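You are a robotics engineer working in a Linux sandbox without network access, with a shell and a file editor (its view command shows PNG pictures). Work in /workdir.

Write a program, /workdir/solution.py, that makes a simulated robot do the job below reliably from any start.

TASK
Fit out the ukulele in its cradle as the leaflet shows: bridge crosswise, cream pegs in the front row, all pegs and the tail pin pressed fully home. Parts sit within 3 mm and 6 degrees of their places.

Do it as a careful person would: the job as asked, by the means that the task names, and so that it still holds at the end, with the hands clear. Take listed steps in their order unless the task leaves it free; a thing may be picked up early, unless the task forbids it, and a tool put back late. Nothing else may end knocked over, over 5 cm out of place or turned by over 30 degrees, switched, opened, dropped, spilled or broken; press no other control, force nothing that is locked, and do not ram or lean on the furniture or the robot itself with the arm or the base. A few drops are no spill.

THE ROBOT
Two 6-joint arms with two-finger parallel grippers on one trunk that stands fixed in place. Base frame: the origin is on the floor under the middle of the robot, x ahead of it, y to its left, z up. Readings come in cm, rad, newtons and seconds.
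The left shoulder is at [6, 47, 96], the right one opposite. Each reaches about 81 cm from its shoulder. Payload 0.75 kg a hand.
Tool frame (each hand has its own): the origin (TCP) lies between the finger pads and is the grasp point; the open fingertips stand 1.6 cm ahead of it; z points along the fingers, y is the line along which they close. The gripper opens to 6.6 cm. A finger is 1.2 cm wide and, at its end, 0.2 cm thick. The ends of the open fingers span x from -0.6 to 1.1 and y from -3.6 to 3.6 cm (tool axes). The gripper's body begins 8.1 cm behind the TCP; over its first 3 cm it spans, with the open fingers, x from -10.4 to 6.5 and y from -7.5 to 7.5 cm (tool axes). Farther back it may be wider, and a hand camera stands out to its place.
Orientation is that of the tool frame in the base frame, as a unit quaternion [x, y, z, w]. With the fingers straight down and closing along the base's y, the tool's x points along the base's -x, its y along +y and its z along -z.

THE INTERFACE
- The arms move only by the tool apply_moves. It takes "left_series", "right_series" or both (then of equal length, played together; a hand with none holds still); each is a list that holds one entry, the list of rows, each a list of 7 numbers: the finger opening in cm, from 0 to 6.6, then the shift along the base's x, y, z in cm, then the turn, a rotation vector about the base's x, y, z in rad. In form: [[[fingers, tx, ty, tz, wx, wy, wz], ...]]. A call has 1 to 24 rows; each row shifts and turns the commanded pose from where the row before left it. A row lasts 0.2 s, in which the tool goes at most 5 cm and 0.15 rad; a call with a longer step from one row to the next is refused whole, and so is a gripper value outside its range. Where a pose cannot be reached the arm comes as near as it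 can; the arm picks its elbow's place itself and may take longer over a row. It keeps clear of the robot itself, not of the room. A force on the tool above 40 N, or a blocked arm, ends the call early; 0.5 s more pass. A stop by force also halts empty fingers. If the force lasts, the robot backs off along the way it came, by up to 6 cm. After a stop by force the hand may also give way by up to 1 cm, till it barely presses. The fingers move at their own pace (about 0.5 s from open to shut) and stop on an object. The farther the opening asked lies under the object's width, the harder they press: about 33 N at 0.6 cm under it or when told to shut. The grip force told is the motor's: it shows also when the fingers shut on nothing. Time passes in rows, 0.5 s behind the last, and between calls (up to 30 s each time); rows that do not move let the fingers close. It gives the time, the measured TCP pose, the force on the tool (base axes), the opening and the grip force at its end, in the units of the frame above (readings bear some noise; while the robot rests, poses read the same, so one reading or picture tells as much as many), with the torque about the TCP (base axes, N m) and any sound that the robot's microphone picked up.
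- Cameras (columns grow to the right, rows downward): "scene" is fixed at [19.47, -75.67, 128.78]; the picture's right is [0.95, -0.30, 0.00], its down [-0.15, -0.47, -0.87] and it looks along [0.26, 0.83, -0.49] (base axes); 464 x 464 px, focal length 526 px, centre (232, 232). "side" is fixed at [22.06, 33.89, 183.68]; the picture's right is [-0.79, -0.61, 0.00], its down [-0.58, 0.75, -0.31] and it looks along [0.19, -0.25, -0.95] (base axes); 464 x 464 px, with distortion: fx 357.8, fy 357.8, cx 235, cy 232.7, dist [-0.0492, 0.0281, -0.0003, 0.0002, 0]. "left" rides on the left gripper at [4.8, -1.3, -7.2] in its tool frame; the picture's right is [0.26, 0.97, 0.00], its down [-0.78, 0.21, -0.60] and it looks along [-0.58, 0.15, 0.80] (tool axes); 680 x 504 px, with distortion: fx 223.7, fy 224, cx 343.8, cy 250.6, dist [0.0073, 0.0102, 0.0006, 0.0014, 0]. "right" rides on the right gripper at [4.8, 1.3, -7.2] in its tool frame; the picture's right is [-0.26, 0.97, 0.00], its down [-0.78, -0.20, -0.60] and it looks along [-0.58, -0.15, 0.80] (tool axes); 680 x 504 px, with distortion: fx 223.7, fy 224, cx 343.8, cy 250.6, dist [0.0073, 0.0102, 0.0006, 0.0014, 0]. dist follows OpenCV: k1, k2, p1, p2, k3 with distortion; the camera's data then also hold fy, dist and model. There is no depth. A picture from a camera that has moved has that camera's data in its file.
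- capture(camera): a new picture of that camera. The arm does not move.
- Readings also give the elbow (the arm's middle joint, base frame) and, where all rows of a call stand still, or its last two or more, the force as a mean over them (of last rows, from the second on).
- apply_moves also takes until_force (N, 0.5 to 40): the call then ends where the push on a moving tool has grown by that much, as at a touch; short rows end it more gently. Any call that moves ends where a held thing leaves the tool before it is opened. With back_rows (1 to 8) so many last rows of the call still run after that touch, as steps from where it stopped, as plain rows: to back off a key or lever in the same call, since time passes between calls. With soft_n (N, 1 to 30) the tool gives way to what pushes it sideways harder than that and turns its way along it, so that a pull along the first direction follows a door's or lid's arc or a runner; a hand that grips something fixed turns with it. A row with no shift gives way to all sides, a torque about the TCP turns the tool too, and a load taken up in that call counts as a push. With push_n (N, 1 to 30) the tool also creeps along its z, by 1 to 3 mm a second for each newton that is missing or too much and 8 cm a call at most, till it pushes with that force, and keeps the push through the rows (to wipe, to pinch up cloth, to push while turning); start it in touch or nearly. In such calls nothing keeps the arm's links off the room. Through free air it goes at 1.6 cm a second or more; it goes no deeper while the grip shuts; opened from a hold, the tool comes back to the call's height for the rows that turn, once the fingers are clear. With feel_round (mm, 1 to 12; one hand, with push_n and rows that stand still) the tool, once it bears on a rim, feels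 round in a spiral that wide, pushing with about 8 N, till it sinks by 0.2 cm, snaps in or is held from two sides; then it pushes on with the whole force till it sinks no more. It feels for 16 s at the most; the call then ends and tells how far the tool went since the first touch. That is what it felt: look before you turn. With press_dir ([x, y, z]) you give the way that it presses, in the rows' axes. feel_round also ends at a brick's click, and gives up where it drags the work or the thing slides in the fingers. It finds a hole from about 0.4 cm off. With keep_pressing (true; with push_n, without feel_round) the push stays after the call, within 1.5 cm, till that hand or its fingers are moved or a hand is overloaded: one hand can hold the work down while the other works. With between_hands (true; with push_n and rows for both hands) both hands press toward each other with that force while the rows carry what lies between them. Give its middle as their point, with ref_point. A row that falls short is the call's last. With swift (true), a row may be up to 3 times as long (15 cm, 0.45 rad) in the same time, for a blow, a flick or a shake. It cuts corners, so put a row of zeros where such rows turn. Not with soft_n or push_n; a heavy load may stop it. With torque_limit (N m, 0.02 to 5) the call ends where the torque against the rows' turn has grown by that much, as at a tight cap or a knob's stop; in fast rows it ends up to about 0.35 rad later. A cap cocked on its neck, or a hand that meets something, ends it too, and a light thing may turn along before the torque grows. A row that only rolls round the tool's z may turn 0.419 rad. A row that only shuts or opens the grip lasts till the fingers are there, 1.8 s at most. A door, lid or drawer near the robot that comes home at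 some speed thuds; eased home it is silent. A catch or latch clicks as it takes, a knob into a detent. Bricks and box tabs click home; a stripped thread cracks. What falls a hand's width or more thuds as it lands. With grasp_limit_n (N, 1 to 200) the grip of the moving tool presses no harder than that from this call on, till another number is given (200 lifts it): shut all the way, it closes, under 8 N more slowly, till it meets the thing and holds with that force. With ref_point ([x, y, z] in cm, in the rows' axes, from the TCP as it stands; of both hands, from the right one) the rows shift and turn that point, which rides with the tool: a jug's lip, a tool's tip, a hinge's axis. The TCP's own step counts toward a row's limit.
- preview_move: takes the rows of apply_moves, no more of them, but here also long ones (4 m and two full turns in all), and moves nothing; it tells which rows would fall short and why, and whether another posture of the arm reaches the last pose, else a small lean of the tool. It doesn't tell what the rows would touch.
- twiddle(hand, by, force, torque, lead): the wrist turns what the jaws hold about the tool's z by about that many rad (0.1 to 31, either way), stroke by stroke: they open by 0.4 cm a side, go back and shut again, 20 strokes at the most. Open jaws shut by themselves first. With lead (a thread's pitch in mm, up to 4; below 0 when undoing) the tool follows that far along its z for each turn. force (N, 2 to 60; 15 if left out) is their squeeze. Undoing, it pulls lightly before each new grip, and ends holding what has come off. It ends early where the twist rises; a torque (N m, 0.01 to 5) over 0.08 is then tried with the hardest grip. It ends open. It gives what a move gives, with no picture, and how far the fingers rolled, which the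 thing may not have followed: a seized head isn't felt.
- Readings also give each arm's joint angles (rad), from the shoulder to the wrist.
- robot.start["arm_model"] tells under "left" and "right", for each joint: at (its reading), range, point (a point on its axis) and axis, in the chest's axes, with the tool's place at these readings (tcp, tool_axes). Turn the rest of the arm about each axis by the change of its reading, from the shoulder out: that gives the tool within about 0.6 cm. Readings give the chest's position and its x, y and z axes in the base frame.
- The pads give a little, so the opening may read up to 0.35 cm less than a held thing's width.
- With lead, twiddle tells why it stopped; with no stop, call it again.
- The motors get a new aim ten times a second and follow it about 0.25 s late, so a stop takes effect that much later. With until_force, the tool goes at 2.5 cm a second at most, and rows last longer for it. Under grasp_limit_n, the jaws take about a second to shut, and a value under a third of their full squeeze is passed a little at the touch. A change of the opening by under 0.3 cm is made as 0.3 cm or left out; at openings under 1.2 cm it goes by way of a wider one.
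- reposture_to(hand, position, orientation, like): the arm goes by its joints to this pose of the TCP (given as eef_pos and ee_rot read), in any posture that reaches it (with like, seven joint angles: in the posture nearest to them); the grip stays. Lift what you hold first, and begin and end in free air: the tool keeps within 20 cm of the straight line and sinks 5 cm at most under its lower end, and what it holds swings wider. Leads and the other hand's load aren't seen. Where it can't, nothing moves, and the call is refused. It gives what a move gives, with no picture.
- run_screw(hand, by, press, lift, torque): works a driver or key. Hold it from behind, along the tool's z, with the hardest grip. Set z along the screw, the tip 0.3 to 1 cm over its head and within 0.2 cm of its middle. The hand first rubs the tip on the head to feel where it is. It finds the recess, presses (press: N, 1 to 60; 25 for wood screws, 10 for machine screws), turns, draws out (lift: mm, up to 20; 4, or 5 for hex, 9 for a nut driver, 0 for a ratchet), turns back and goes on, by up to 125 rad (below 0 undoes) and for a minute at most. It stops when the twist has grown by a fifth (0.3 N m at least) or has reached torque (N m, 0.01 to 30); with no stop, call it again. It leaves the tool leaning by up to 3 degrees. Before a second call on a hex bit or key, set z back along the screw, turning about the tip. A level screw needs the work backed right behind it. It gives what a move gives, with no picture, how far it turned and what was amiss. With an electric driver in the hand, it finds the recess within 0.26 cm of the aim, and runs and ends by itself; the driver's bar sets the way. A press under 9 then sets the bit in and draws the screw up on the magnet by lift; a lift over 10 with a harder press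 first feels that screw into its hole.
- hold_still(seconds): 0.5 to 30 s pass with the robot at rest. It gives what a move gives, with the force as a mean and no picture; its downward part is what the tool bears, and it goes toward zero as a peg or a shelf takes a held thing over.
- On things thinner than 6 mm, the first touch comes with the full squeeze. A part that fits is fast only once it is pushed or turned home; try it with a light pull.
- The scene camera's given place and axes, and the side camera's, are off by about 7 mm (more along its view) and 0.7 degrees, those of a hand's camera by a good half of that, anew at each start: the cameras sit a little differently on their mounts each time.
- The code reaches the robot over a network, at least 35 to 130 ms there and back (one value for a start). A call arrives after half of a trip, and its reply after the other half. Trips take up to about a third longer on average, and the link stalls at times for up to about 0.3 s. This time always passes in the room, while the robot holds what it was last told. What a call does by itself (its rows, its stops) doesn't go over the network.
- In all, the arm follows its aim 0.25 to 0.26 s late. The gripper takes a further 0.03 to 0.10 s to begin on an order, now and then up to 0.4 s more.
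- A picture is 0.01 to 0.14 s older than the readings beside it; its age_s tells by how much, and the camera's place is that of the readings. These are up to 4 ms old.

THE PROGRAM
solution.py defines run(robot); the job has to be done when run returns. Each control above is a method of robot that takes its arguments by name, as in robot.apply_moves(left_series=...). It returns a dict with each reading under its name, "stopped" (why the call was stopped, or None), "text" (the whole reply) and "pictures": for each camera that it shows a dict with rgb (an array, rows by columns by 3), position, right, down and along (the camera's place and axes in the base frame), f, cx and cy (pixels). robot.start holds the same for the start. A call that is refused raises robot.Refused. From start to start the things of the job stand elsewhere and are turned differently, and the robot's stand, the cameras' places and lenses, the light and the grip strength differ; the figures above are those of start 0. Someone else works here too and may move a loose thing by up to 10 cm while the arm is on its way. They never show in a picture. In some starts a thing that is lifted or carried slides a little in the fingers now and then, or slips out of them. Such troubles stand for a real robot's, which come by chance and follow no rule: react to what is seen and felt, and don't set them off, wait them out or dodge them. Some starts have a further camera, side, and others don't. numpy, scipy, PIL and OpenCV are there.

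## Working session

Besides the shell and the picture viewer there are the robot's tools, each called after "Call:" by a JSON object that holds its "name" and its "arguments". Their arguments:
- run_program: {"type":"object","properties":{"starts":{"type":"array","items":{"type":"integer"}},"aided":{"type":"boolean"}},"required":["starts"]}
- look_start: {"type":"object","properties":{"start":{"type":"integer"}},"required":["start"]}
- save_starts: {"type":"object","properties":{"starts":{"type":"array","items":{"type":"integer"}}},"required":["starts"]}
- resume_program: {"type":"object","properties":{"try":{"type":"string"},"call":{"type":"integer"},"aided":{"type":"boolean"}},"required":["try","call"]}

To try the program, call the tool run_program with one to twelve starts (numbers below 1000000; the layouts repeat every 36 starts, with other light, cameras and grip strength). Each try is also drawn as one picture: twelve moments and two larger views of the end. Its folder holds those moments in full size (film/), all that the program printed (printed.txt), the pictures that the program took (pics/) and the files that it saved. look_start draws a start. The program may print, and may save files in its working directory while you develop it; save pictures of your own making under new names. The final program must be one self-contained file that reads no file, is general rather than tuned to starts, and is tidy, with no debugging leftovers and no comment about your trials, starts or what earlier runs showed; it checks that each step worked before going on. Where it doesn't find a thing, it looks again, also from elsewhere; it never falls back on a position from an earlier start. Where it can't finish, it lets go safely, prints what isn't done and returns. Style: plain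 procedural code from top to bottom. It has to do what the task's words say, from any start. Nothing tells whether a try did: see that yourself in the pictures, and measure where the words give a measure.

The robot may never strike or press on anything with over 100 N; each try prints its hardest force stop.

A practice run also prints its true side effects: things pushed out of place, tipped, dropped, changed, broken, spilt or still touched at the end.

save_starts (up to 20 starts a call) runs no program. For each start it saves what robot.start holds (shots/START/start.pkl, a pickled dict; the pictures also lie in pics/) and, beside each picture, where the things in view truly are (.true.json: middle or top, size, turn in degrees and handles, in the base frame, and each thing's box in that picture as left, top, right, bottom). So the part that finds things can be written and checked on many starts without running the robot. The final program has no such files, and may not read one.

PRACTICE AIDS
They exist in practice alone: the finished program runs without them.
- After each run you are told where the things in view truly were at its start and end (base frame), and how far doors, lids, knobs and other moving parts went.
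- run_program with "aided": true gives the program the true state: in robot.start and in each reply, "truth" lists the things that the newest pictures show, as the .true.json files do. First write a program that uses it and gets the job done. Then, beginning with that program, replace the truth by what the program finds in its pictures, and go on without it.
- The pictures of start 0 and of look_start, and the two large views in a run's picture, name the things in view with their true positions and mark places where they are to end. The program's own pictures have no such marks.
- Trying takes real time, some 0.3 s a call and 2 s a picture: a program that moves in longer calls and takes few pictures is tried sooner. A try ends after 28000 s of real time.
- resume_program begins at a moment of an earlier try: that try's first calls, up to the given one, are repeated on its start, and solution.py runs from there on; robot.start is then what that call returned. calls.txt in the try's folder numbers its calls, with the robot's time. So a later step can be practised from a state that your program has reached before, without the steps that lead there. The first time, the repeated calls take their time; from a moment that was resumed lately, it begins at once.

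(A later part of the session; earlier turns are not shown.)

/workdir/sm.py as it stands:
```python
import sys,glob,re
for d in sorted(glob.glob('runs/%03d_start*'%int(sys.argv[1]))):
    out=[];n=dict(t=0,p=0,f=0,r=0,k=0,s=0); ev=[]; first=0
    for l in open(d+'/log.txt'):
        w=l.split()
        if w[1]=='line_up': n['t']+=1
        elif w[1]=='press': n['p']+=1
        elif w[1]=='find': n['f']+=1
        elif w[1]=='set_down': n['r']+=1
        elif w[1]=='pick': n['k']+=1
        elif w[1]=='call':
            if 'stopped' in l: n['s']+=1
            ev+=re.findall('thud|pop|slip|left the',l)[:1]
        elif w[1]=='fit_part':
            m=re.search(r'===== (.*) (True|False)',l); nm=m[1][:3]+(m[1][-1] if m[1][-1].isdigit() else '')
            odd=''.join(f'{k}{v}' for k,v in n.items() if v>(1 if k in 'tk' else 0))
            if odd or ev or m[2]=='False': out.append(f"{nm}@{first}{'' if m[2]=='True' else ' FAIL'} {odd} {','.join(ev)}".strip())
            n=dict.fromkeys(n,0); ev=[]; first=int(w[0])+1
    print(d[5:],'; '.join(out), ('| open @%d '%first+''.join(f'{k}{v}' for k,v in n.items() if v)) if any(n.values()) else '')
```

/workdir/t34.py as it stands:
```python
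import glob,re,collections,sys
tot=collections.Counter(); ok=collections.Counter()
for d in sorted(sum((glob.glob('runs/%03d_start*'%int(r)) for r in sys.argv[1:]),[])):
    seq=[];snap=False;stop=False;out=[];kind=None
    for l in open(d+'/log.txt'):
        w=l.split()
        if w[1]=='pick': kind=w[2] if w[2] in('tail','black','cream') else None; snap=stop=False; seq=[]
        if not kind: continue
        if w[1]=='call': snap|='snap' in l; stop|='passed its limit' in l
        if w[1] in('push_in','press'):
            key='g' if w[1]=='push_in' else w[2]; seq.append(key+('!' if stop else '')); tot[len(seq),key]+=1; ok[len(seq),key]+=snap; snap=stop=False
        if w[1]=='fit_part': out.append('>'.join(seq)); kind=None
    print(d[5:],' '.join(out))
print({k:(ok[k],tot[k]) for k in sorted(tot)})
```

Call:
{"name": "run_program", "arguments": {"starts": [44,49,52,59,72,73,28,30,51,67]}}

```text
start 44: the program ran to its end; ended at 2887 s after 2045 calls; force stops 8, the hardest at 40 N; side effects: none; picture: runs/027_start44/film.png
truly, at the start (base frame, cm): round soundboard middle [63.7, 47.2, 74.9], turned 161.0 degrees; cream bone saddle middle [44.0, 43.5, 75.4], turned -90.0 degrees; black string nut middle [40.6, 26.8, 74.9], turned 179.0 degrees; dark fretboard middle [44.1, -0.6, 75.2], turned -83.0 degrees; shell medallion middle [37.3, 40.3, 74.7], turned 129.0 degrees; shell medallion middle [46.3, 23.5, 74.7], turned -115.0 degrees; cream tuning peg middle [42.0, -15.5, 76.3], turned -90.0 degrees; cream tuning peg middle [42.0, -20.5, 76.3], turned -90.0 degrees; cream tuning peg middle [42.0, -25.5, 76.3], turned -90.0 degrees; cream tuning peg middle [42.0, -30.5, 76.3], turned -90.0 degrees; black tuning peg middle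 [47.5, -15.5, 76.3], turned -90.0 degrees; black tuning peg middle [47.5, -20.5, 76.3], turned -90.0 degrees; black tuning peg middle [47.5, -25.5, 76.3], turned -90.0 degrees; black tuning peg middle [47.5, -30.5, 76.3], turned -90.0 degrees; brass tail pin middle [44.7, -35.5, 76.0], turned -90.0 degrees; ukulele body middle [61.0, 4.3, 76.9], turned -90.0 degrees
truly, at the end (base frame, cm): round soundboard middle [61.2, 22.5, 78.1], turned 90.0 degrees; cream bone saddle middle [44.0, 43.5, 75.4], turned -90.0 degrees; black string nut middle [61.0, -9.3, 78.1], turned -90.0 degrees; dark fretboard middle [61.0, 1.4, 78.2], turned -90.0 degrees; shell medallion middle [58.4, 13.9, 77.9], turned -165.0 degrees; shell medallion middle [63.9, 13.9, 77.9], turned -44.0 degrees; cream tuning peg middle [58.6, -13.0, 78.4], turned -150.0 degrees; cream tuning peg middle [58.6, -16.0, 78.4], turned -137.0 degrees; cream tuning peg middle [58.5, -19.0, 78.4], turned -15.0 degrees; cream tuning peg middle [58.6, -21.9, 78.4], turned 42.0 degrees; black tuning peg middle [63.2, -13.0, 78.4], turned -151.0 degrees; black tuning peg middle [63.2, -16.0, 78.4], turned -46.0 degrees; black tuning peg middle [63.1, -19.0, 78.4], turned -120.0 degrees; black tuning peg middle [63.1, -22.0, 78.4], turned -122.0 degrees; brass tail pin middle [44.8, -36.3, 75.2], turned -11.0 degrees
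Not done: saddle, tail pin
361 looks 2045 calls 2887 s; wall 3503

start 49: the program ran to its end; ended at 1201 s after 744 calls; force stops 0; side effects: none; picture: runs/027_start49/film.png
truly, at the start (base frame, cm): round soundboard middle [66.3, 46.6, 74.9], turned -100.0 degrees; cream bone saddle middle [44.0, 43.5, 75.4], turned -90.0 degrees; black string nut middle [51.2, 43.3, 74.9], turned 60.0 degrees; dark fretboard middle [47.3, 1.8, 75.0], turned -100.0 degrees; shell medallion middle [52.2, 53.8, 74.7], turned -113.0 degrees; shell medallion middle [40.5, 21.6, 74.7], turned 61.0 degrees; cream tuning peg middle [42.0, -15.5, 76.3], turned -90.0 degrees; cream tuning peg middle [42.0, -20.5, 76.3], turned -90.0 degrees; cream tuning peg middle [42.0, -25.5, 76.3], turned -90.0 degrees; cream tuning peg middle [42.0, -30.5, 76.3], turned -90.0 degrees; black tuning peg middle [47.5, -15.5, 76.3], turned -90.0 degrees; black tuning peg middle [47.5, -20.5, 76.3], turned -90.0 degrees; black tuning peg middle [47.5, -25.5, 76.3], turned -90.0 degrees; black tuning peg middle [47.5, -30.5, 76.3], turned -90.0 degrees; brass tail pin middle [44.7, -35.5, 76.0], turned -90.0 degrees; ukulele body middle [61.0, 4.3, 76.9], turned -90.0 degrees
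truly, at the end (base frame, cm): round soundboard middle [61.2, 22.4, 78.1], turned -90.0 degrees; cream bone saddle middle [44.0, 43.5, 75.4], turned -90.0 degrees; black string nut middle [61.0, -9.4, 78.1], turned -90.0 degrees; dark fretboard middle [61.0, 1.4, 78.2], turned -90.0 degrees; shell medallion middle [58.5, 13.9, 77.9], turned 150.0 degrees; shell medallion middle [63.9, 13.9, 77.9], turned 134.0 degrees; cream tuning peg middle [58.6, -13.0, 78.4], turned -151.0 degrees; cream tuning peg middle [58.6, -16.0, 78.3], turned -147.0 degrees; cream tuning peg middle [58.5, -19.1, 78.4], turned -121.0 degrees; cream tuning peg middle [58.5, -22.0, 78.4], turned 0.0 degrees; black tuning peg middle [63.2, -13.1, 78.4], turned -149.0 degrees; black tuning peg middle [63.2, -16.1, 78.4], turned -31.0 degrees; black tuning peg middle [63.2, -19.1, 78.4], turned -120.0 degrees; black tuning peg middle [63.1, -22.1, 78.4], turned -47.0 degrees; brass tail pin middle [61.2, 30.7, 78.0], turned 131.0 degrees
Not done: saddle
200 looks 744 calls 1201 s; wall 1473

start 52: the program ran to its end; ended at 1193 s after 771 calls; force stops 1, the hardest at 40 N; side effects: none; picture: runs/027_start52/film.png
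truly, at the start (base frame, cm): round soundboard middle [63.8, 42.1, 74.9], turned -91.0 degrees; cream bone saddle middle [44.0, 43.5, 75.4], turned -90.0 degrees; black string nut middle [38.6, 20.5, 74.9], turned 175.0 degrees; dark fretboard middle [42.9, 6.1, 75.2], turned -94.0 degrees; shell medallion middle [49.3, 15.1, 74.7], turned 93.0 degrees; shell medallion middle [43.5, 24.3, 74.7], turned -150.0 degrees; cream tuning peg middle [42.0, -15.5, 76.3], turned -90.0 degrees; cream tuning peg middle [42.0, -20.5, 76.3], turned -90.0 degrees; cream tuning peg middle [42.0, -25.5, 76.3], turned -90.0 degrees; cream tuning peg middle [42.0, -30.5, 76.3], turned -90.0 degrees; black tuning peg middle [47.5, -15.5, 76.3], turned -90.0 degrees; black tuning peg middle [47.5, -20.5, 76.3], turned -90.0 degrees; black tuning peg middle [47.5, -25.5, 76.3], turned -90.0 degrees; black tuning peg middle [47.5, -30.5, 76.3], turned -90.0 degrees; brass tail pin middle [44.7, -35.5, 76.0], turned -90.0 degrees; ukulele body middle [61.0, 4.3, 76.9], turned -90.0 degrees
truly, at the end (base frame, cm): round soundboard middle [61.0, 22.4, 78.1], turned -91.0 degrees; cream bone saddle middle [61.0, 22.5, 79.3], turned -91.0 degrees; black string nut middle [61.0, -9.3, 78.1], turned -90.0 degrees; dark fretboard middle [61.0, 1.4, 78.2], turned -90.0 degrees; shell medallion middle [63.7, 14.0, 77.9], turned 30.0 degrees; shell medallion middle [58.3, 14.0, 77.9], turned -88.0 degrees; cream tuning peg middle [58.7, -13.0, 78.4], turned -151.0 degrees; cream tuning peg middle [58.7, -16.0, 78.4], turned -58.0 degrees; cream tuning peg middle [58.7, -19.0, 78.4], turned -15.0 degrees; cream tuning peg middle [58.8, -22.0, 78.4], turned -120.0 degrees; black tuning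 peg middle [63.3, -13.0, 78.4], turned -45.0 degrees; black tuning peg middle [63.3, -16.0, 78.4], turned -30.0 degrees; black tuning peg middle [63.3, -19.0, 78.4], turned -136.0 degrees; black tuning peg middle [63.3, -22.0, 78.3], turned -30.0 degrees; brass tail pin middle [61.0, 30.8, 78.0], turned -1.0 degrees
The ukulele is fitted out.
182 looks 771 calls 1193 s; wall 1479

start 59: the program ran to its end; ended at 1404 s after 894 calls; force stops 5, the hardest at 40 N; side effects: none; picture: runs/027_start59/film.png
truly, at the start (base frame, cm): round soundboard middle [66.5, 45.1, 74.9], turned -33.0 degrees; cream bone saddle middle [44.0, 43.5, 75.4], turned -90.0 degrees; black string nut middle [47.4, 50.6, 74.9], turned -1.0 degrees; dark fretboard middle [43.2, 6.3, 75.2], turned -82.0 degrees; shell medallion middle [45.3, 30.2, 74.7], turned -36.0 degrees; shell medallion middle [44.6, -9.8, 74.7], turned -68.0 degrees; cream tuning peg middle [42.0, -15.5, 76.3], turned -90.0 degrees; cream tuning peg middle [42.0, -20.5, 76.3], turned -90.0 degrees; cream tuning peg middle [42.0, -25.5, 76.3], turned -90.0 degrees; cream tuning peg middle [42.0, -30.5, 76.3], turned -90.0 degrees; black tuning peg middle [47.5, -15.5, 76.3], turned -90.0 degrees; black tuning peg middle [47.5, -20.5, 76.3], turned -90.0 degrees; black tuning peg middle [47.5, -25.5, 76.3], turned -90.0 degrees; black tuning peg middle [47.5, -30.5, 76.3], turned -90.0 degrees; brass tail pin middle [44.7, -35.5, 76.0], turned -90.0 degrees; ukulele body middle [61.0, 4.3, 76.9], turned -90.0 degrees
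truly, at the end (base frame, cm): round soundboard middle [61.1, 22.4, 78.1], turned -91.0 degrees; cream bone saddle middle [61.1, 22.4, 79.3], turned -91.0 degrees; black string nut middle [61.0, -9.3, 78.1], turned 90.0 degrees; dark fretboard middle [61.0, 1.4, 78.2], turned -90.0 degrees; shell medallion middle [63.8, 14.0, 77.9], turned 30.0 degrees; shell medallion middle [58.4, 14.0, 77.9], turned -59.0 degrees; cream tuning peg middle [58.6, -13.0, 78.4], turned -151.0 degrees; cream tuning peg middle [58.6, -16.0, 78.4], turned -30.0 degrees; cream tuning peg middle [58.6, -19.0, 78.3], turned -37.0 degrees; cream tuning peg middle [58.7, -22.0, 78.4], turned -14.0 degrees; black tuning peg middle [63.2, -13.0, 78.4], turned -150.0 degrees; black tuning peg middle [63.2, -16.0, 78.3], turned -29.0 degrees; black tuning peg middle [63.2, -19.0, 78.4], turned -136.0 degrees; black tuning peg middle [63.2, -22.0, 78.4], turned -120.0 degrees; brass tail pin middle [61.1, 30.8, 78.0], turned 80.0 degrees
The ukulele is fitted out.
220 looks 894 calls 1404 s; wall 1769

start 72: the program ran to its end; ended at 1127 s after 749 calls; force stops 2, the hardest at 40 N; side effects: none; picture: runs/027_start72/film.png
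truly, at the start (base frame, cm): round soundboard middle [57.1, 50.2, 74.9], turned 24.0 degrees; cream bone saddle middle [44.0, 43.5, 75.4], turned -90.0 degrees; black string nut middle [44.7, 30.6, 74.9], turned -119.0 degrees; dark fretboard middle [46.8, 6.0, 75.2], turned -92.0 degrees; shell medallion middle [38.5, 27.2, 74.7], turned 134.0 degrees; shell medallion middle [40.4, 20.6, 74.7], turned 155.0 degrees; cream tuning peg middle [42.0, -15.5, 76.3], turned -90.0 degrees; cream tuning peg middle [42.0, -20.5, 76.3], turned -90.0 degrees; cream tuning peg middle [42.0, -25.5, 76.3], turned -90.0 degrees; cream tuning peg middle [42.0, -30.5, 76.3], turned -90.0 degrees; black tuning peg middle [47.5, -15.5, 76.3], turned -90.0 degrees; black tuning peg middle [47.5, -20.5, 76.3], turned -90.0 degrees; black tuning peg middle [47.5, -25.5, 76.3], turned -90.0 degrees; black tuning peg middle [47.5, -30.5, 76.3], turned -90.0 degrees; brass tail pin middle [44.7, -35.5, 76.0], turned -90.0 degrees
truly, at the end (base frame, cm): round soundboard middle [61.0, 22.5, 78.1], turned 91.0 degrees; cream bone saddle middle [61.0, 22.5, 79.2], turned -89.0 degrees; black string nut middle [61.0, -9.4, 78.1], turned 90.0 degrees; dark fretboard middle [61.0, 1.4, 78.2], turned -90.0 degrees; shell medallion middle [58.4, 14.0, 77.9], turned -151.0 degrees; shell medallion middle [63.7, 14.0, 77.9], turned 90.0 degrees; cream tuning peg middle [58.7, -13.0, 78.4], turned -149.0 degrees; cream tuning peg middle [58.7, -16.0, 78.4], turned -43.0 degrees; cream tuning peg middle [58.7, -19.0, 78.5], turned -15.0 degrees; cream tuning peg middle [58.7, -22.0, 78.4], turned -121.0 degrees; black tuning peg middle [63.3, -13.0, 78.4], turned -44.0 degrees; black tuning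 peg middle [63.3, -16.0, 78.4], turned -46.0 degrees; black tuning peg middle [63.3, -19.0, 78.4], turned -135.0 degrees; black tuning peg middle [63.3, -22.0, 78.4], turned -137.0 degrees; brass tail pin middle [61.0, 30.8, 78.0], turned -30.0 degrees
The ukulele is fitted out.
169 looks 749 calls 1127 s; wall 1403

start 73: the program ran to its end; ended at 1181 s after 813 calls; force stops 1, the hardest at 43 N; side effects: none; picture: runs/027_start73/film.png
truly, at the start (base frame, cm): round soundboard middle [65.4, 49.2, 74.9], turned 21.0 degrees; cream bone saddle middle [44.0, 43.5, 75.4], turned -90.0 degrees; black string nut middle [38.1, 28.9, 74.9], turned -16.0 degrees; dark fretboard middle [44.1, 11.0, 75.1], turned -86.0 degrees; shell medallion middle [54.6, 41.8, 74.7], turned 31.0 degrees; shell medallion middle [48.2, 48.1, 74.7], turned -58.0 degrees; cream tuning peg middle [42.0, -15.5, 76.3], turned -90.0 degrees; cream tuning peg middle [42.0, -20.5, 76.3], turned -90.0 degrees; cream tuning peg middle [42.0, -25.5, 76.3], turned -90.0 degrees; cream tuning peg middle [42.0, -30.5, 76.3], turned -90.0 degrees; black tuning peg middle [47.5, -15.5, 76.3], turned -90.0 degrees; black tuning peg middle [47.5, -20.5, 76.3], turned -90.0 degrees; black tuning peg middle [47.5, -25.5, 76.3], turned -90.0 degrees; black tuning peg middle [47.5, -30.5, 76.3], turned -90.0 degrees; brass tail pin middle [44.7, -35.5, 76.0], turned -90.0 degrees; ukulele body middle [61.0, 4.3, 76.9], turned -90.0 degrees
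truly, at the end (base frame, cm): round soundboard middle [61.2, 22.5, 78.1], turned -90.0 degrees; cream bone saddle middle [61.2, 22.5, 79.2], turned -90.0 degrees; black string nut middle [60.9, -9.3, 78.1], turned -90.0 degrees; dark fretboard middle [61.0, 1.4, 78.2], turned -90.0 degrees; shell medallion middle [58.5, 14.0, 77.9], turned -45.0 degrees; shell medallion middle [63.9, 14.0, 77.9], turned -165.0 degrees; cream tuning peg middle [58.6, -13.0, 78.3], turned -151.0 degrees; cream tuning peg middle [58.5, -16.0, 78.4], turned -134.0 degrees; cream tuning peg middle [58.5, -19.0, 78.4], turned -120.0 degrees; cream tuning peg middle [58.5, -22.0, 78.4], turned 4.0 degrees; black tuning peg middle [63.2, -13.0, 78.4], turned -150.0 degrees; black tuning peg middle [63.1, -16.0, 78.4], turned -30.0 degrees; black tuning peg middle [63.1, -19.0, 78.4], turned -120.0 degrees; black tuning peg middle [63.1, -22.0, 78.4], turned -14.0 degrees; brass tail pin middle [61.2, 30.8, 78.0], turned 74.0 degrees
The ukulele is fitted out.
187 looks 813 calls 1181 s; wall 1505

start 28: the program ran to its end; ended at 1155 s after 725 calls; force stops 0; side effects: none; picture: runs/027_start28/film.png
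truly, at the start (base frame, cm): round soundboard middle [65.9, 36.1, 74.9], turned 100.0 degrees; cream bone saddle middle [39.0, 28.5, 75.4], turned -90.0 degrees; black string nut middle [63.8, 25.9, 74.9], turned -115.0 degrees; dark fretboard middle [41.5, -12.4, 75.0], turned -77.0 degrees; shell medallion middle [38.7, 4.4, 74.7], turned 85.0 degrees; shell medallion middle [36.2, 10.5, 74.7], turned 11.0 degrees; cream tuning peg middle [37.0, -30.5, 76.3], turned -90.0 degrees; cream tuning peg middle [37.0, -35.5, 76.3], turned -90.0 degrees; cream tuning peg middle [37.0, -40.5, 76.3], turned -90.0 degrees; cream tuning peg middle [37.0, -45.5, 76.3], turned -90.0 degrees; black tuning peg middle [42.5, -30.5, 76.3], turned -90.0 degrees; black tuning peg middle [42.5, -35.5, 76.3], turned -90.0 degrees; black tuning peg middle [42.5, -40.5, 76.3], turned -90.0 degrees; black tuning peg middle [42.5, -45.5, 76.3], turned -90.0 degrees; brass tail pin middle [39.7, -50.5, 76.0], turned -90.0 degrees; ukulele body middle [56.0, -10.7, 76.9], turned -90.0 degrees
truly, at the end (base frame, cm): round soundboard middle [56.0, 7.5, 78.1], turned 90.0 degrees; cream bone saddle middle [56.0, 7.5, 79.2], turned 90.0 degrees; black string nut middle [56.0, -24.3, 78.1], turned 90.0 degrees; dark fretboard middle [56.0, -13.6, 78.2], turned -90.0 degrees; shell medallion middle [58.8, -0.9, 77.9], turned 15.0 degrees; shell medallion middle [53.4, -0.9, 77.9], turned 30.0 degrees; cream tuning peg middle [53.6, -27.9, 78.4], turned 30.0 degrees; cream tuning peg middle [53.6, -30.9, 78.3], turned -106.0 degrees; cream tuning peg middle [53.6, -34.0, 78.4], turned -98.0 degrees; cream tuning peg middle [53.6, -36.9, 78.4], turned 44.0 degrees; black tuning peg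 middle [58.2, -27.9, 78.3], turned 16.0 degrees; black tuning peg middle [58.2, -30.9, 78.4], turned 30.0 degrees; black tuning peg middle [58.2, -33.9, 78.4], turned -89.0 degrees; black tuning peg middle [58.2, -36.9, 78.4], turned 32.0 degrees; brass tail pin middle [56.0, 15.9, 78.0], turned -13.0 degrees
The ukulele is fitted out.
182 looks 725 calls 1155 s; wall 1346

start 30: the program ran to its end; ended at 1095 s after 690 calls; force stops 0; side effects: none; picture: runs/027_start30/film.png
truly, at the start (base frame, cm): round soundboard middle [63.7, 26.9, 74.9], turned -9.0 degrees; cream bone saddle middle [39.0, 28.5, 75.4], turned -90.0 degrees; black string nut middle [40.8, 5.5, 74.9], turned 145.0 degrees; dark fretboard middle [35.8, -8.4, 75.2], turned -85.0 degrees; shell medallion middle [52.1, 26.1, 74.7], turned -89.0 degrees; shell medallion middle [49.8, 36.1, 74.7], turned -8.0 degrees; cream tuning peg middle [37.0, -30.5, 76.3], turned -90.0 degrees; cream tuning peg middle [37.0, -35.5, 76.3], turned -90.0 degrees; cream tuning peg middle [37.0, -40.5, 76.3], turned -90.0 degrees; cream tuning peg middle [37.0, -45.5, 76.3], turned -90.0 degrees; black tuning peg middle [42.5, -30.5, 76.3], turned -90.0 degrees; black tuning peg middle [42.5, -35.5, 76.3], turned -90.0 degrees; black tuning peg middle [42.5, -40.5, 76.3], turned -90.0 degrees; black tuning peg middle [42.5, -45.5, 76.3], turned -90.0 degrees; brass tail pin middle [39.7, -50.5, 76.0], turned -90.0 degrees; ukulele body middle [56.0, -10.7, 76.9], turned -90.0 degrees
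truly, at the end (base frame, cm): round soundboard middle [56.1, 7.4, 78.1], turned -90.0 degrees; cream bone saddle middle [56.1, 7.3, 79.2], turned 90.0 degrees; black string nut middle [56.0, -24.4, 78.1], turned 90.0 degrees; dark fretboard middle [56.0, -13.7, 78.2], turned -90.0 degrees; shell medallion middle [58.8, -1.1, 77.9], turned -15.0 degrees; shell medallion middle [53.4, -1.1, 77.9], turned -121.0 degrees; cream tuning peg middle [53.6, -28.1, 78.4], turned 30.0 degrees; cream tuning peg middle [53.6, -31.1, 78.4], turned 45.0 degrees; cream tuning peg middle [53.6, -34.1, 78.3], turned 46.0 degrees; cream tuning peg middle [53.6, -37.1, 78.4], turned 45.0 degrees; black tuning peg middle [58.2, -28.1, 78.4], turned 16.0 degrees; black tuning peg middle [58.2, -31.1, 78.4], turned -90.0 degrees; black tuning peg middle [58.2, -34.1, 78.4], turned 31.0 degrees; black tuning peg middle [58.2, -37.1, 78.4], turned 33.0 degrees; brass tail pin middle [56.1, 15.7, 78.0], turned -31.0 degrees
The ukulele is fitted out.
157 looks 690 calls 1095 s; wall 1348

start 51: the program ran to its end; ended at 1047 s after 691 calls; force stops 0; side effects: none; picture: runs/027_start51/film.png
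truly, at the start (base frame, cm): round soundboard middle [48.1, 33.4, 74.9], turned -132.0 degrees; cream bone saddle middle [34.0, 23.5, 75.4], turned -90.0 degrees; black string nut middle [32.1, 5.4, 74.9], turned 111.0 degrees; dark fretboard middle [37.9, -13.8, 74.9], turned -90.0 degrees; shell medallion middle [35.5, 0.0, 74.7], turned -25.0 degrees; shell medallion middle [55.7, 17.8, 74.7], turned -132.0 degrees; cream tuning peg middle [32.0, -35.5, 76.3], turned -90.0 degrees; cream tuning peg middle [32.0, -40.5, 76.3], turned -90.0 degrees; cream tuning peg middle [32.0, -45.5, 76.3], turned -90.0 degrees; cream tuning peg middle [32.0, -50.5, 76.3], turned -90.0 degrees; black tuning peg middle [37.5, -35.5, 76.3], turned -90.0 degrees; black tuning peg middle [37.5, -40.5, 76.3], turned -90.0 degrees; black tuning peg middle [37.5, -45.5, 76.3], turned -90.0 degrees; black tuning peg middle [37.5, -50.5, 76.3], turned -90.0 degrees; brass tail pin middle [34.7, -55.5, 76.0], turned -90.0 degrees; ukulele body middle [51.0, -15.7, 76.9], turned -90.0 degrees
truly, at the end (base frame, cm): round soundboard middle [51.2, 2.5, 78.1], turned 90.0 degrees; cream bone saddle middle [51.2, 2.5, 79.2], turned 90.0 degrees; black string nut middle [51.0, -29.3, 78.1], turned 90.0 degrees; dark fretboard middle [51.0, -18.5, 78.2], turned -90.0 degrees; shell medallion middle [48.4, -6.0, 77.9], turned 15.0 degrees; shell medallion middle [53.8, -6.0, 77.9], turned -91.0 degrees; cream tuning peg middle [48.6, -32.9, 78.4], turned -136.0 degrees; cream tuning peg middle [48.6, -35.9, 78.4], turned 42.0 degrees; cream tuning peg middle [48.6, -38.9, 78.4], turned -119.0 degrees; cream tuning peg middle [48.5, -41.9, 78.4], turned -106.0 degrees; black tuning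 peg middle [53.2, -33.0, 78.4], turned 44.0 degrees; black tuning peg middle [53.2, -36.0, 78.4], turned -124.0 degrees; black tuning peg middle [53.2, -39.0, 78.4], turned -106.0 degrees; black tuning peg middle [53.1, -42.0, 78.4], turned -106.0 degrees; brass tail pin middle [51.2, 10.8, 78.0], turned -162.0 degrees
The ukulele is fitted out.
163 looks 691 calls 1047 s; wall 1334

start 67: the program ran to its end; ended at 1064 s after 687 calls; force stops 1, the hardest at 40 N; side effects: none; picture: runs/027_start67/film.png
truly, at the start (base frame, cm): round soundboard middle [64.5, 21.9, 74.9], turned 38.0 degrees; cream bone saddle middle [34.0, 23.5, 75.4], turned -90.0 degrees; black string nut middle [40.6, 30.8, 74.9], turned 2.0 degrees; dark fretboard middle [34.8, -2.3, 75.1], turned -72.0 degrees; shell medallion middle [52.0, 23.8, 74.7], turned -148.0 degrees; shell medallion middle [44.8, 23.9, 74.7], turned 177.0 degrees; cream tuning peg middle [32.0, -35.5, 76.3], turned -90.0 degrees; cream tuning peg middle [32.0, -40.5, 76.3], turned -90.0 degrees; cream tuning peg middle [32.0, -45.5, 76.3], turned -90.0 degrees; cream tuning peg middle [32.0, -50.5, 76.3], turned -90.0 degrees; black tuning peg middle [37.5, -35.5, 76.3], turned -90.0 degrees; black tuning peg middle [37.5, -40.5, 76.3], turned -90.0 degrees; black tuning peg middle [37.5, -45.5, 76.3], turned -90.0 degrees; black tuning peg middle [37.5, -50.5, 76.3], turned -90.0 degrees; brass tail pin middle [34.7, -55.5, 76.0], turned -90.0 degrees; ukulele body middle [51.0, -15.7, 76.9], turned -90.0 degrees
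truly, at the end (base frame, cm): round soundboard middle [51.2, 2.4, 78.1], turned 92.0 degrees; cream bone saddle middle [51.2, 2.4, 79.3], turned 92.0 degrees; black string nut middle [50.9, -29.4, 78.1], turned 90.0 degrees; dark fretboard middle [51.0, -18.7, 78.2], turned -90.0 degrees; shell medallion middle [53.9, -6.1, 77.9], turned -103.0 degrees; shell medallion middle [48.5, -6.1, 77.9], turned -136.0 degrees; cream tuning peg middle [48.6, -33.1, 78.4], turned -120.0 degrees; cream tuning peg middle [48.6, -36.1, 78.4], turned -137.0 degrees; cream tuning peg middle [48.6, -39.1, 78.4], turned -119.0 degrees; cream tuning peg middle [48.5, -42.0, 78.4], turned -122.0 degrees; black tuning peg middle [53.2, -33.1, 78.5], turned 45.0 degrees; black tuning peg middle [53.2, -36.1, 78.3], turned -122.0 degrees; black tuning peg middle [53.2, -39.1, 78.4], turned 45.0 degrees; black tuning peg middle [53.1, -42.1, 78.4], turned -108.0 degrees; brass tail pin middle [51.2, 10.7, 78.0], turned -127.0 degrees
The ukulele is fitted out.
167 looks 687 calls 1064 s; wall 1280
```

```bash
cd /workdir; python3 sm.py 27; python3 t34.py 27 | tail -20; ls; wc src/*
```

```text
027_start28 nut@22 r1k2; sad@38 t2p2k2; tai@66 p1r1k2; bla1@102 p1; cre2@151 p1 
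027_start30 sou@0 t3; tai@46 r1k2; med1@61 t3; cre3@135 p1 
027_start44 sou@0 t3f1k2; fre@26 s2; nut@37 t45r6k12s6; sad@193 FAIL f1; tai@223 FAIL f1s1 left the; bla4@304 p1; cre2@326 p1; cre4@348 p1 
027_start49 sou@0 k2; nut@26 r1k2; sad@42 FAIL f1; tai@72 p1r1k2; bla2@117 p1; bla3@130 p1; cre2@161 p1; cre3@174 p1; cre4@187 p1 
027_start51 sad@31 t2; tai@42 p1; med1@55 t2; bla1@73 p1; bla4@104 t2; cre1@116 p1; cre2@129 p1f1k2s1 left the 
027_start52 sou@0 t2; nut@25 t2r1k2s1; tai@52 t2p1r1k2; bla1@90 p1; bla2@103 p1; bla4@125 p1; cre1@138 p1; cre3@160 p1 
027_start59 sou@0 f1s1 left the; nut@22 r1k2s1; sad@38 t3p2k2; tai@66 p1r2k4 thud; med1@94 t2r1k2s4; med2@119 t2; bla2@138 p1; cre1@169 p1; cre2@182 p1f1k2; cre3@198 p1 
027_start67 nut@22 r1k2; tai@47 p1; med1@60 t2r1k2s1; bla2@96 p1; cre2@136 p1 
027_start72 fre@14 r1k2; nut@29 t5r1k2s2; tai@62 p1r1k2 
027_start73 nut@23 t7r1k3s1; tai@68 p1r1k2; bla2@114 t2; cre1@143 p1; cre2@156 p1 
027_start28 g>19 g>19 g g g g g>19 g g
027_start30 g g g g g g g g>19 g
027_start44  g g g g>19 g g>19 g g>19
027_start49 g>19 g g>19 g>19 g g g>19 g>19 g>19
027_start51 g>19 g>19 g g g g>19 g>19 g g
027_start52 g>19 g>19 g>19 g g>19 g>19 g g>19 g
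027_start59 g>19 g g>19 g g g>19 g>19 g>19 g
027_start67 g>19 g g>19 g g g g>19 g g
027_start72 g>19 g g g g g g g g
027_start73 g>19 g g g g g>19 g>19 g g
{(1, 'g'): (54, 89), (2, '19'): (35, 35)}
b.sh
crops.py
dev
dv.py
e1.py
e10.py
e2.py
e3.py
e4.py
e5.py
e6.py
e7.py
e8.py
e9.py
ed.py
eng.py
eng0.py
explib.py
hu.py
lg.sh
lv.py
m1.py
m10.py
m2.py
m3.py
m4.py
m5.py
m6.py
m7.py
m8.py
m9.py
med.pkl
mkres.py
mont.py
pics
pins.pkl
pk.py
plot.py
runs
shots
sm.py
solution.py
src
src_ctx10
src_ctx5
src_ctx6
src_ctx7
src_ctx8
start0
t.py
t1.py
t10.py
t11.py
t12.py
t13.py
t14.py
t15.py
t16.py
t17.py
t18.py
t19.py
t2.py
t20.py
t21.py
t22.py
t23.py
t24.py
t25.py
t26.py
t27.py
t28.py
t29.py
t3.py
t30.py
t31.py
t32.py
t33.py
t34.py
t35.py
t36.py
t37.py
t38.py
t39.py
t4.py
t40.py
t41.py
t42.py
t43.py
t44.py
t45.py
t46.py
t5.py
t6.py
t6b.py
t7.py
t8.py
t9.py
two.sh
uk.pkl
v
ws.py
    6    28   193 src/00_head.py
   74   258  1932 src/10_geom.py
   57   404  2894 src/15_kinematics.py
   66   385  3150 src/20_shapes.py
  263  1854 13840 src/30_vision.py
  132  1129  8707 src/35_things.py
  261  1702 13936 src/40_scene.py
  194  1118  9170 src/50_arm.py
  151  1135  8056 src/60_plan.py
   98   563  4692 src/70_survey.py
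  373  2251 17699 src/75_hands.py
   82   379  3083 src/80_job.py
 1757 11206 87352 total
```

```bash
cd /workdir; cat lg.sh; ./lg.sh 027_start49 0 90 | grep -v sink | cut -c1-220 | head -120
```

```text
#!/bin/bash
# lg.sh RUNDIR FROM TO [pattern]
awk -v a=${2:--1} -v b=${3:-9999} '$1>=a && $1<=b' /workdir/runs/$1/log.txt | grep -E "${4:-.}" | sed -E 's/, / /g; s/-0\.0([] ])/0\1/g; s/ 0\.0([] ])/ 0\1/g; s/apply_moves //; s/see_held/H/; s/see_standing/S/' | cut -c1-${W:-170}
7 survey 19
8 S True [66.71 48.71 74.04] sou 0.26/118 sou 0.33/155 sou 0.83/290
8 pick soundboard False left cost 0.04 w 1.8 tilt 13.19 False
9 S True [66.67 48.72 74.04] uku 0.10/8 sou 0.89/360 sou 0.89/360
10 S True [66.66 48.72 74.04] uku 0.00/0 sou 0.93/347 sou 0.93/347
11 H -5.95 +26.13 h -0.93 -0.81 r -0.5 +0.5 -12.1 F [-1 0 -8] w 1.72 [0.97 -0.02 2.61] uku 0.00/0 uku 0.00/0 sou 0.86/302
11 pick soundboard True left cost 0.93 w 1.8 tilt 23.15 False
12 H -0.09 -0.18 h +5.66 +6.19 r +0.5 +3.0 -0.5 F [-19 12 -2] w 1.72 [0.97 -0.02 2.61] uku 0.29/269 uku 0.30/272 sou 0.85/290
13 H -3.13 -4.19 h +5.24 +5.90 r -0.3 +3.7 +1.0 F [18 -11 -3] w 1.72 [0.97 -0.02 2.61] uku 0.90/359 sou 0.84/284
14 H +0.07 -0.17 h +1.50 +1.89 r +1.3 +1.8 +0.7 F [4 -4 5] w 1.72 [0.97 -0.02 2.61] uku 0.97/863 sou 0.84/288
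15 H -0.19 +0.01 h +0.71 +1.16 r +0.8 +2.5 -0.2 F [2 -2 4] w 1.72 [0.97 -0.02 2.62] uku 0.97/908 sou 0.83/289
15 line_up 2 -0.19 +0.01 h +0.71 +1.16 r +0.8 +2.5 -0.2
16 H +0.06 -0.02 h -0.69 -0.36 r 0 +1.9 +0.4 F [-11 7 6] w 1.72 [0.96 -0.01 2.62] uku 0.96/1063 sou 0.74/171 sou 0.73/171
16 push_in 0 +0.06 -0.02 h -0.69 -0.36 r 0 +1.9 +0.4
16 enter ----- soundboard True 14
17 inspect soundboard True proud 0.06 +0.03 -0.04 h -0.57 -0.54 r 0 +0.2 +0.9 uku 0.96/994 sou 0.90/287
17 fit_part ===== soundboard True 37 calls; now 58 t 113.3 cpu 25.06 wall 133.63
18 S True [47.36 1.77 74.64] uku 0.88/216 fre 0.82/262 fre 0.82/262
19 S True [47.37 1.76 74.65] uku 0.68/135 fre 0.74/179 fre 0.74/179
20 H -9.88 +9.82 h -1.16 -0.78 r -0.9 +1.5 -9.4 F [12 10 -10] w 4.08 [-6.11 0.05 6.46] uku 0.77/155 fre 0.71/142 fre 0.72/143
20 pick fretboard True right cost 9.36 w 4.2 tilt 34.48 False
21 H -3.24 +2.80 h +1.61 +1.74 r -7.4 -7.2 -0.5 F [-24 -12 2] w 4.08 [-6.1 0.06 6.47] uku 0.89/298 fre 0.56/104 fre 0.54/102
22 H +0.13 -0.12 h +1.90 +1.99 r -7.2 -7.3 -0.4 F [-32 -15 1] w 4.08 [-6.1 0.06 6.47] uku 0.74/197 fre 0.48/91 fre 0.50/97
23 H +0.44 +0.05 h +0.75 +0.79 r -6.9 -7.8 -0.5 F [2 1 3] w 4.08 [-6.1 0.06 6.48] uku 0.75/228 fre 0.46/84 fre 0.43/77
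23 line_up 2 +0.44 +0.05 h +0.75 +0.79 r -6.9 -7.8 -0.5
24 H +0.05 +0.09 h -0.54 -0.48 r -6.2 -7.2 +0.1 F [4 3 4] w 4.11 [-6.14 0.03 6.43] uku 0.68/248 fre 0.55/106 fre 0.56/107
24 push_in 3 +0.02 +0.01 h -0.56 -0.51 r -6.1 -7.1 +0.1
24 enter ----- fretboard True 16
25 inspect fretboard True proud 0.18 +0.01 +0.02 h -0.77 -0.72 r +0.5 +0.2 -0.1 uku 0.68/139 fre 0.59/230 fre 0.59/239
25 fit_part ===== fretboard True 36 calls; now 94 t 166.4 cpu 33.12 wall 194.18
27 S True [52.14 43.11 74.03] uku 0.00/0 nut 1.00/76 nut 1.00/76
28 S True [52.14 43.11 74.03] uku 0.00/0 nut 1.00/85 nut 1.00/85
29 H -9.72 +52.67 h -0.99 -0.93 r +1.6 -1.0 -29.2 F [11 -3 -9] w 3.48 [0.81 -0.01 2.47] uku 0.00/0 uku 0.00/0 nut 0.96/69
29 pick nut True left cost 5.61 w 3.6 tilt 25.0 True
30 H -18.62 +3.80 h -0.97 -0.91 r -0.9 -0.8 +2.4 F [-15 21 2] w 3.48 [0.8 -0.02 2.48] uku 0.73/53 uku 0.75/63 nut 0.99/71
31 H -19.05 +3.41 h -2.71 -2.68 r -0.6 -0.4 +0.7 F [-16 21 3] w 3.48 [0.8 -0.02 2.48] uku 0.42/25 uku 0.78/46 nut 0.99/71
32 set_down True [42.0 -6.0 74.03] [41.95 -5.74 74.02] 2.67 uku 0.80/64 nut 1.00/76 nut 1.00/76
33 S True [41.93 -5.82 73.9] nut 0.54/7 nut 0.54/7 nut 0.64/65
34 S True [41.92 -5.82 73.88] uku 0.14/9 nut 0.74/62 nut 0.74/62
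35 H -19.38 +3.11 h -0.92 -0.74 r -1.6 -2.4 +0.4 F [7 13 -10] w 0.68 [1.47 -0.04 2.85] uku 0.65/91 nut 0.71/41 nut 0.74/42
35 pick nut True right cost 4.17 w 0.8 tilt 40.86 False
36 H -0.09 -0.44 h +5.79 +6.16 r -4.8 +4.9 -0.4 F [-22 -20 0] w 0.68 [1.49 -0.04 2.86] uku 0.98/347 nut 0.71/41 nut 0.77/44
37 H -0.18 +0.11 h +1.89 +2.25 r -3.5 +4.9 +0.5 F [4 5 6] w 0.68 [1.51 -0.04 2.86] uku 0.94/459 nut 0.88/51
38 H -0.13 -0.08 h +0.72 +1.04 r -4.1 +4.3 +0.2 F [3 2 6] w 0.68 [1.51 -0.04 2.86] uku 0.93/474 nut 0.69/40 nut 0.77/44
38 line_up 2 -0.13 -0.08 h +0.72 +1.04 r -4.1 +4.3 +0.2
39 H +0.05 +0.02 h -0.57 -0.25 r -2.8 +4.6 +0.1 F [-18 -16 7] w 0.68 [1.51 -0.04 2.85] uku 0.85/406 nut 0.75/21 nut 0.85/23
39 push_in 3 +0.19 +0.09 h -0.63 -0.33 r -2.5 +4.2 +0.1
39 enter ----- nut True 19
40 inspect nut True proud 0.12 -0.04 +0.00 h -0.54 -0.48 r -0.1 +1.0 +0.0 uku 0.96/331 nut 0.94/45
41 inspect nut True proud 0.15 -0.00 +0.00 h -0.52 -0.45 r -0.5 +0.9 0 uku 0.96/191 nut 0.93/26
41 fit_part ===== nut True 73 calls; now 167 t 288.8 cpu 46.19 wall 314.4
51 survey 25
61 survey 25
71 survey 26
71 find saddle False
71 fit_part ===== saddle False 76 calls; now 243 t 465.3 cpu 73.93 wall 474.01
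73 S True [44.96 -35.14 74.44] cre 0.00/0 cre 0.00/0 tai 0.84/67
74 S True [44.95 -35.15 74.44] cre 0.00/0 cre 0.00/0 tai 0.84/80
75 H -63.69 -24.72 h -0.60 -0.59 r 0 +0.5 +0.0 F [-2 -2 -11] w 1.64 [0.84 -0.02 3.61] uku 0.51/39 tai 0.78/69 tai 0.80/75
75 pick tail pin True right cost 0.03 w 1.8 tilt 10.0 True
76 H -37.91 -0.30 h -1.60 -1.60 r -0.1 +0.3 0 F [3 3 4] w 1.64 [0.82 -0.02 3.62] uku 0.47/14 tai 0.62/56 tai 0.62/56
77 H -37.85 -0.27 h -2.66 -2.66 r -0.2 +0.1 0 F [3 4 4] w 1.64 [0.82 -0.03 3.62] uku 0.52/16 tai 0.60/54 tai 0.61/55
78 set_down True [40.0 0 74.02] [40.0 -0.35 73.89] 2.31 tai 0.00/0 tai 0.00/0 tai 0.60/55
79 S True [40.05 -0.27 73.89] tai 0.00/0 tai 0.00/0 tai 0.65/50
80 S True [40.06 -0.27 73.9] uku 0.58/43 tai 0.72/61 tai 0.72/61
81 H -12.04 -36.07 h -0.81 -0.80 r -0.5 +0.2 0 F [-1 1 -8] w 1.66 [0.95 0.02 3.67] uku 0.43/48 tai 0.76/61 tai 0.69/59
81 pick tail pin True left cost 0.01 w 1.8 tilt 15.01 False
82 H +0.75 +0.28 h +5.79 +5.81 r +0.2 -2.5 0 F [-17 4 1] w 1.64 [0.96 0.03 3.66] uku 0.75/275 tai 0.80/69 tai 0.68/61
83 H -0.08 +0.19 h +1.57 +1.57 r +0.4 -0.5 0 F [0 0 5] w 1.64 [0.97 0.04 3.65] uku 0.75/224 tai 0.78/65 tai 0.72/65
84 H +0.17 +0.06 h +0.80 +0.80 r 0 0 0 F [-22 5 0] w 1.64 [0.97 0.05 3.64] uku 0.73/212 tai 0.68/60 tai 0.73/64
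84 line_up 2 +0.17 +0.06 h +0.80 +0.80 r 0 0 -0.0
85 H -0.05 -0.02 h -0.44 -0.43 r -0.4 +1.0 0 F [-5 0 2] w 1.64 [0.97 0.06 3.63] uku 0.69/178 tai 0.70/53 tai 0.69/52
86 H -0.04 -0.03 h -1.29 -1.29 r -0.2 +0.2 0 F [-10 2 -3] w 1.64 [0.96 0.06 3.64] uku 0.68/159 tai 0.70/57 tai 0.71/58
87 H -0.03 +0.02 h -1.32 -1.32 r +0.1 -0.3 0 F [8 -3 -2] w 1.64 [0.95 0.06 3.63] uku 0.67/153 tai 0.68/55 tai 0.71/56
87 push_in 8 -0.03 +0.02 h -1.32 -1.32 r +0.1 -0.3 -0.0
87 enter ----- tail pin True 18
88 inspect tail pin True proud 0.14 -0.00 +0.00 h -1.22 -1.21 r -0.7 -0.6 +0.0 uku 0.81/322 tai 0.83/73
90 call 323 {'heard': 'snap'}
90 press 19
```

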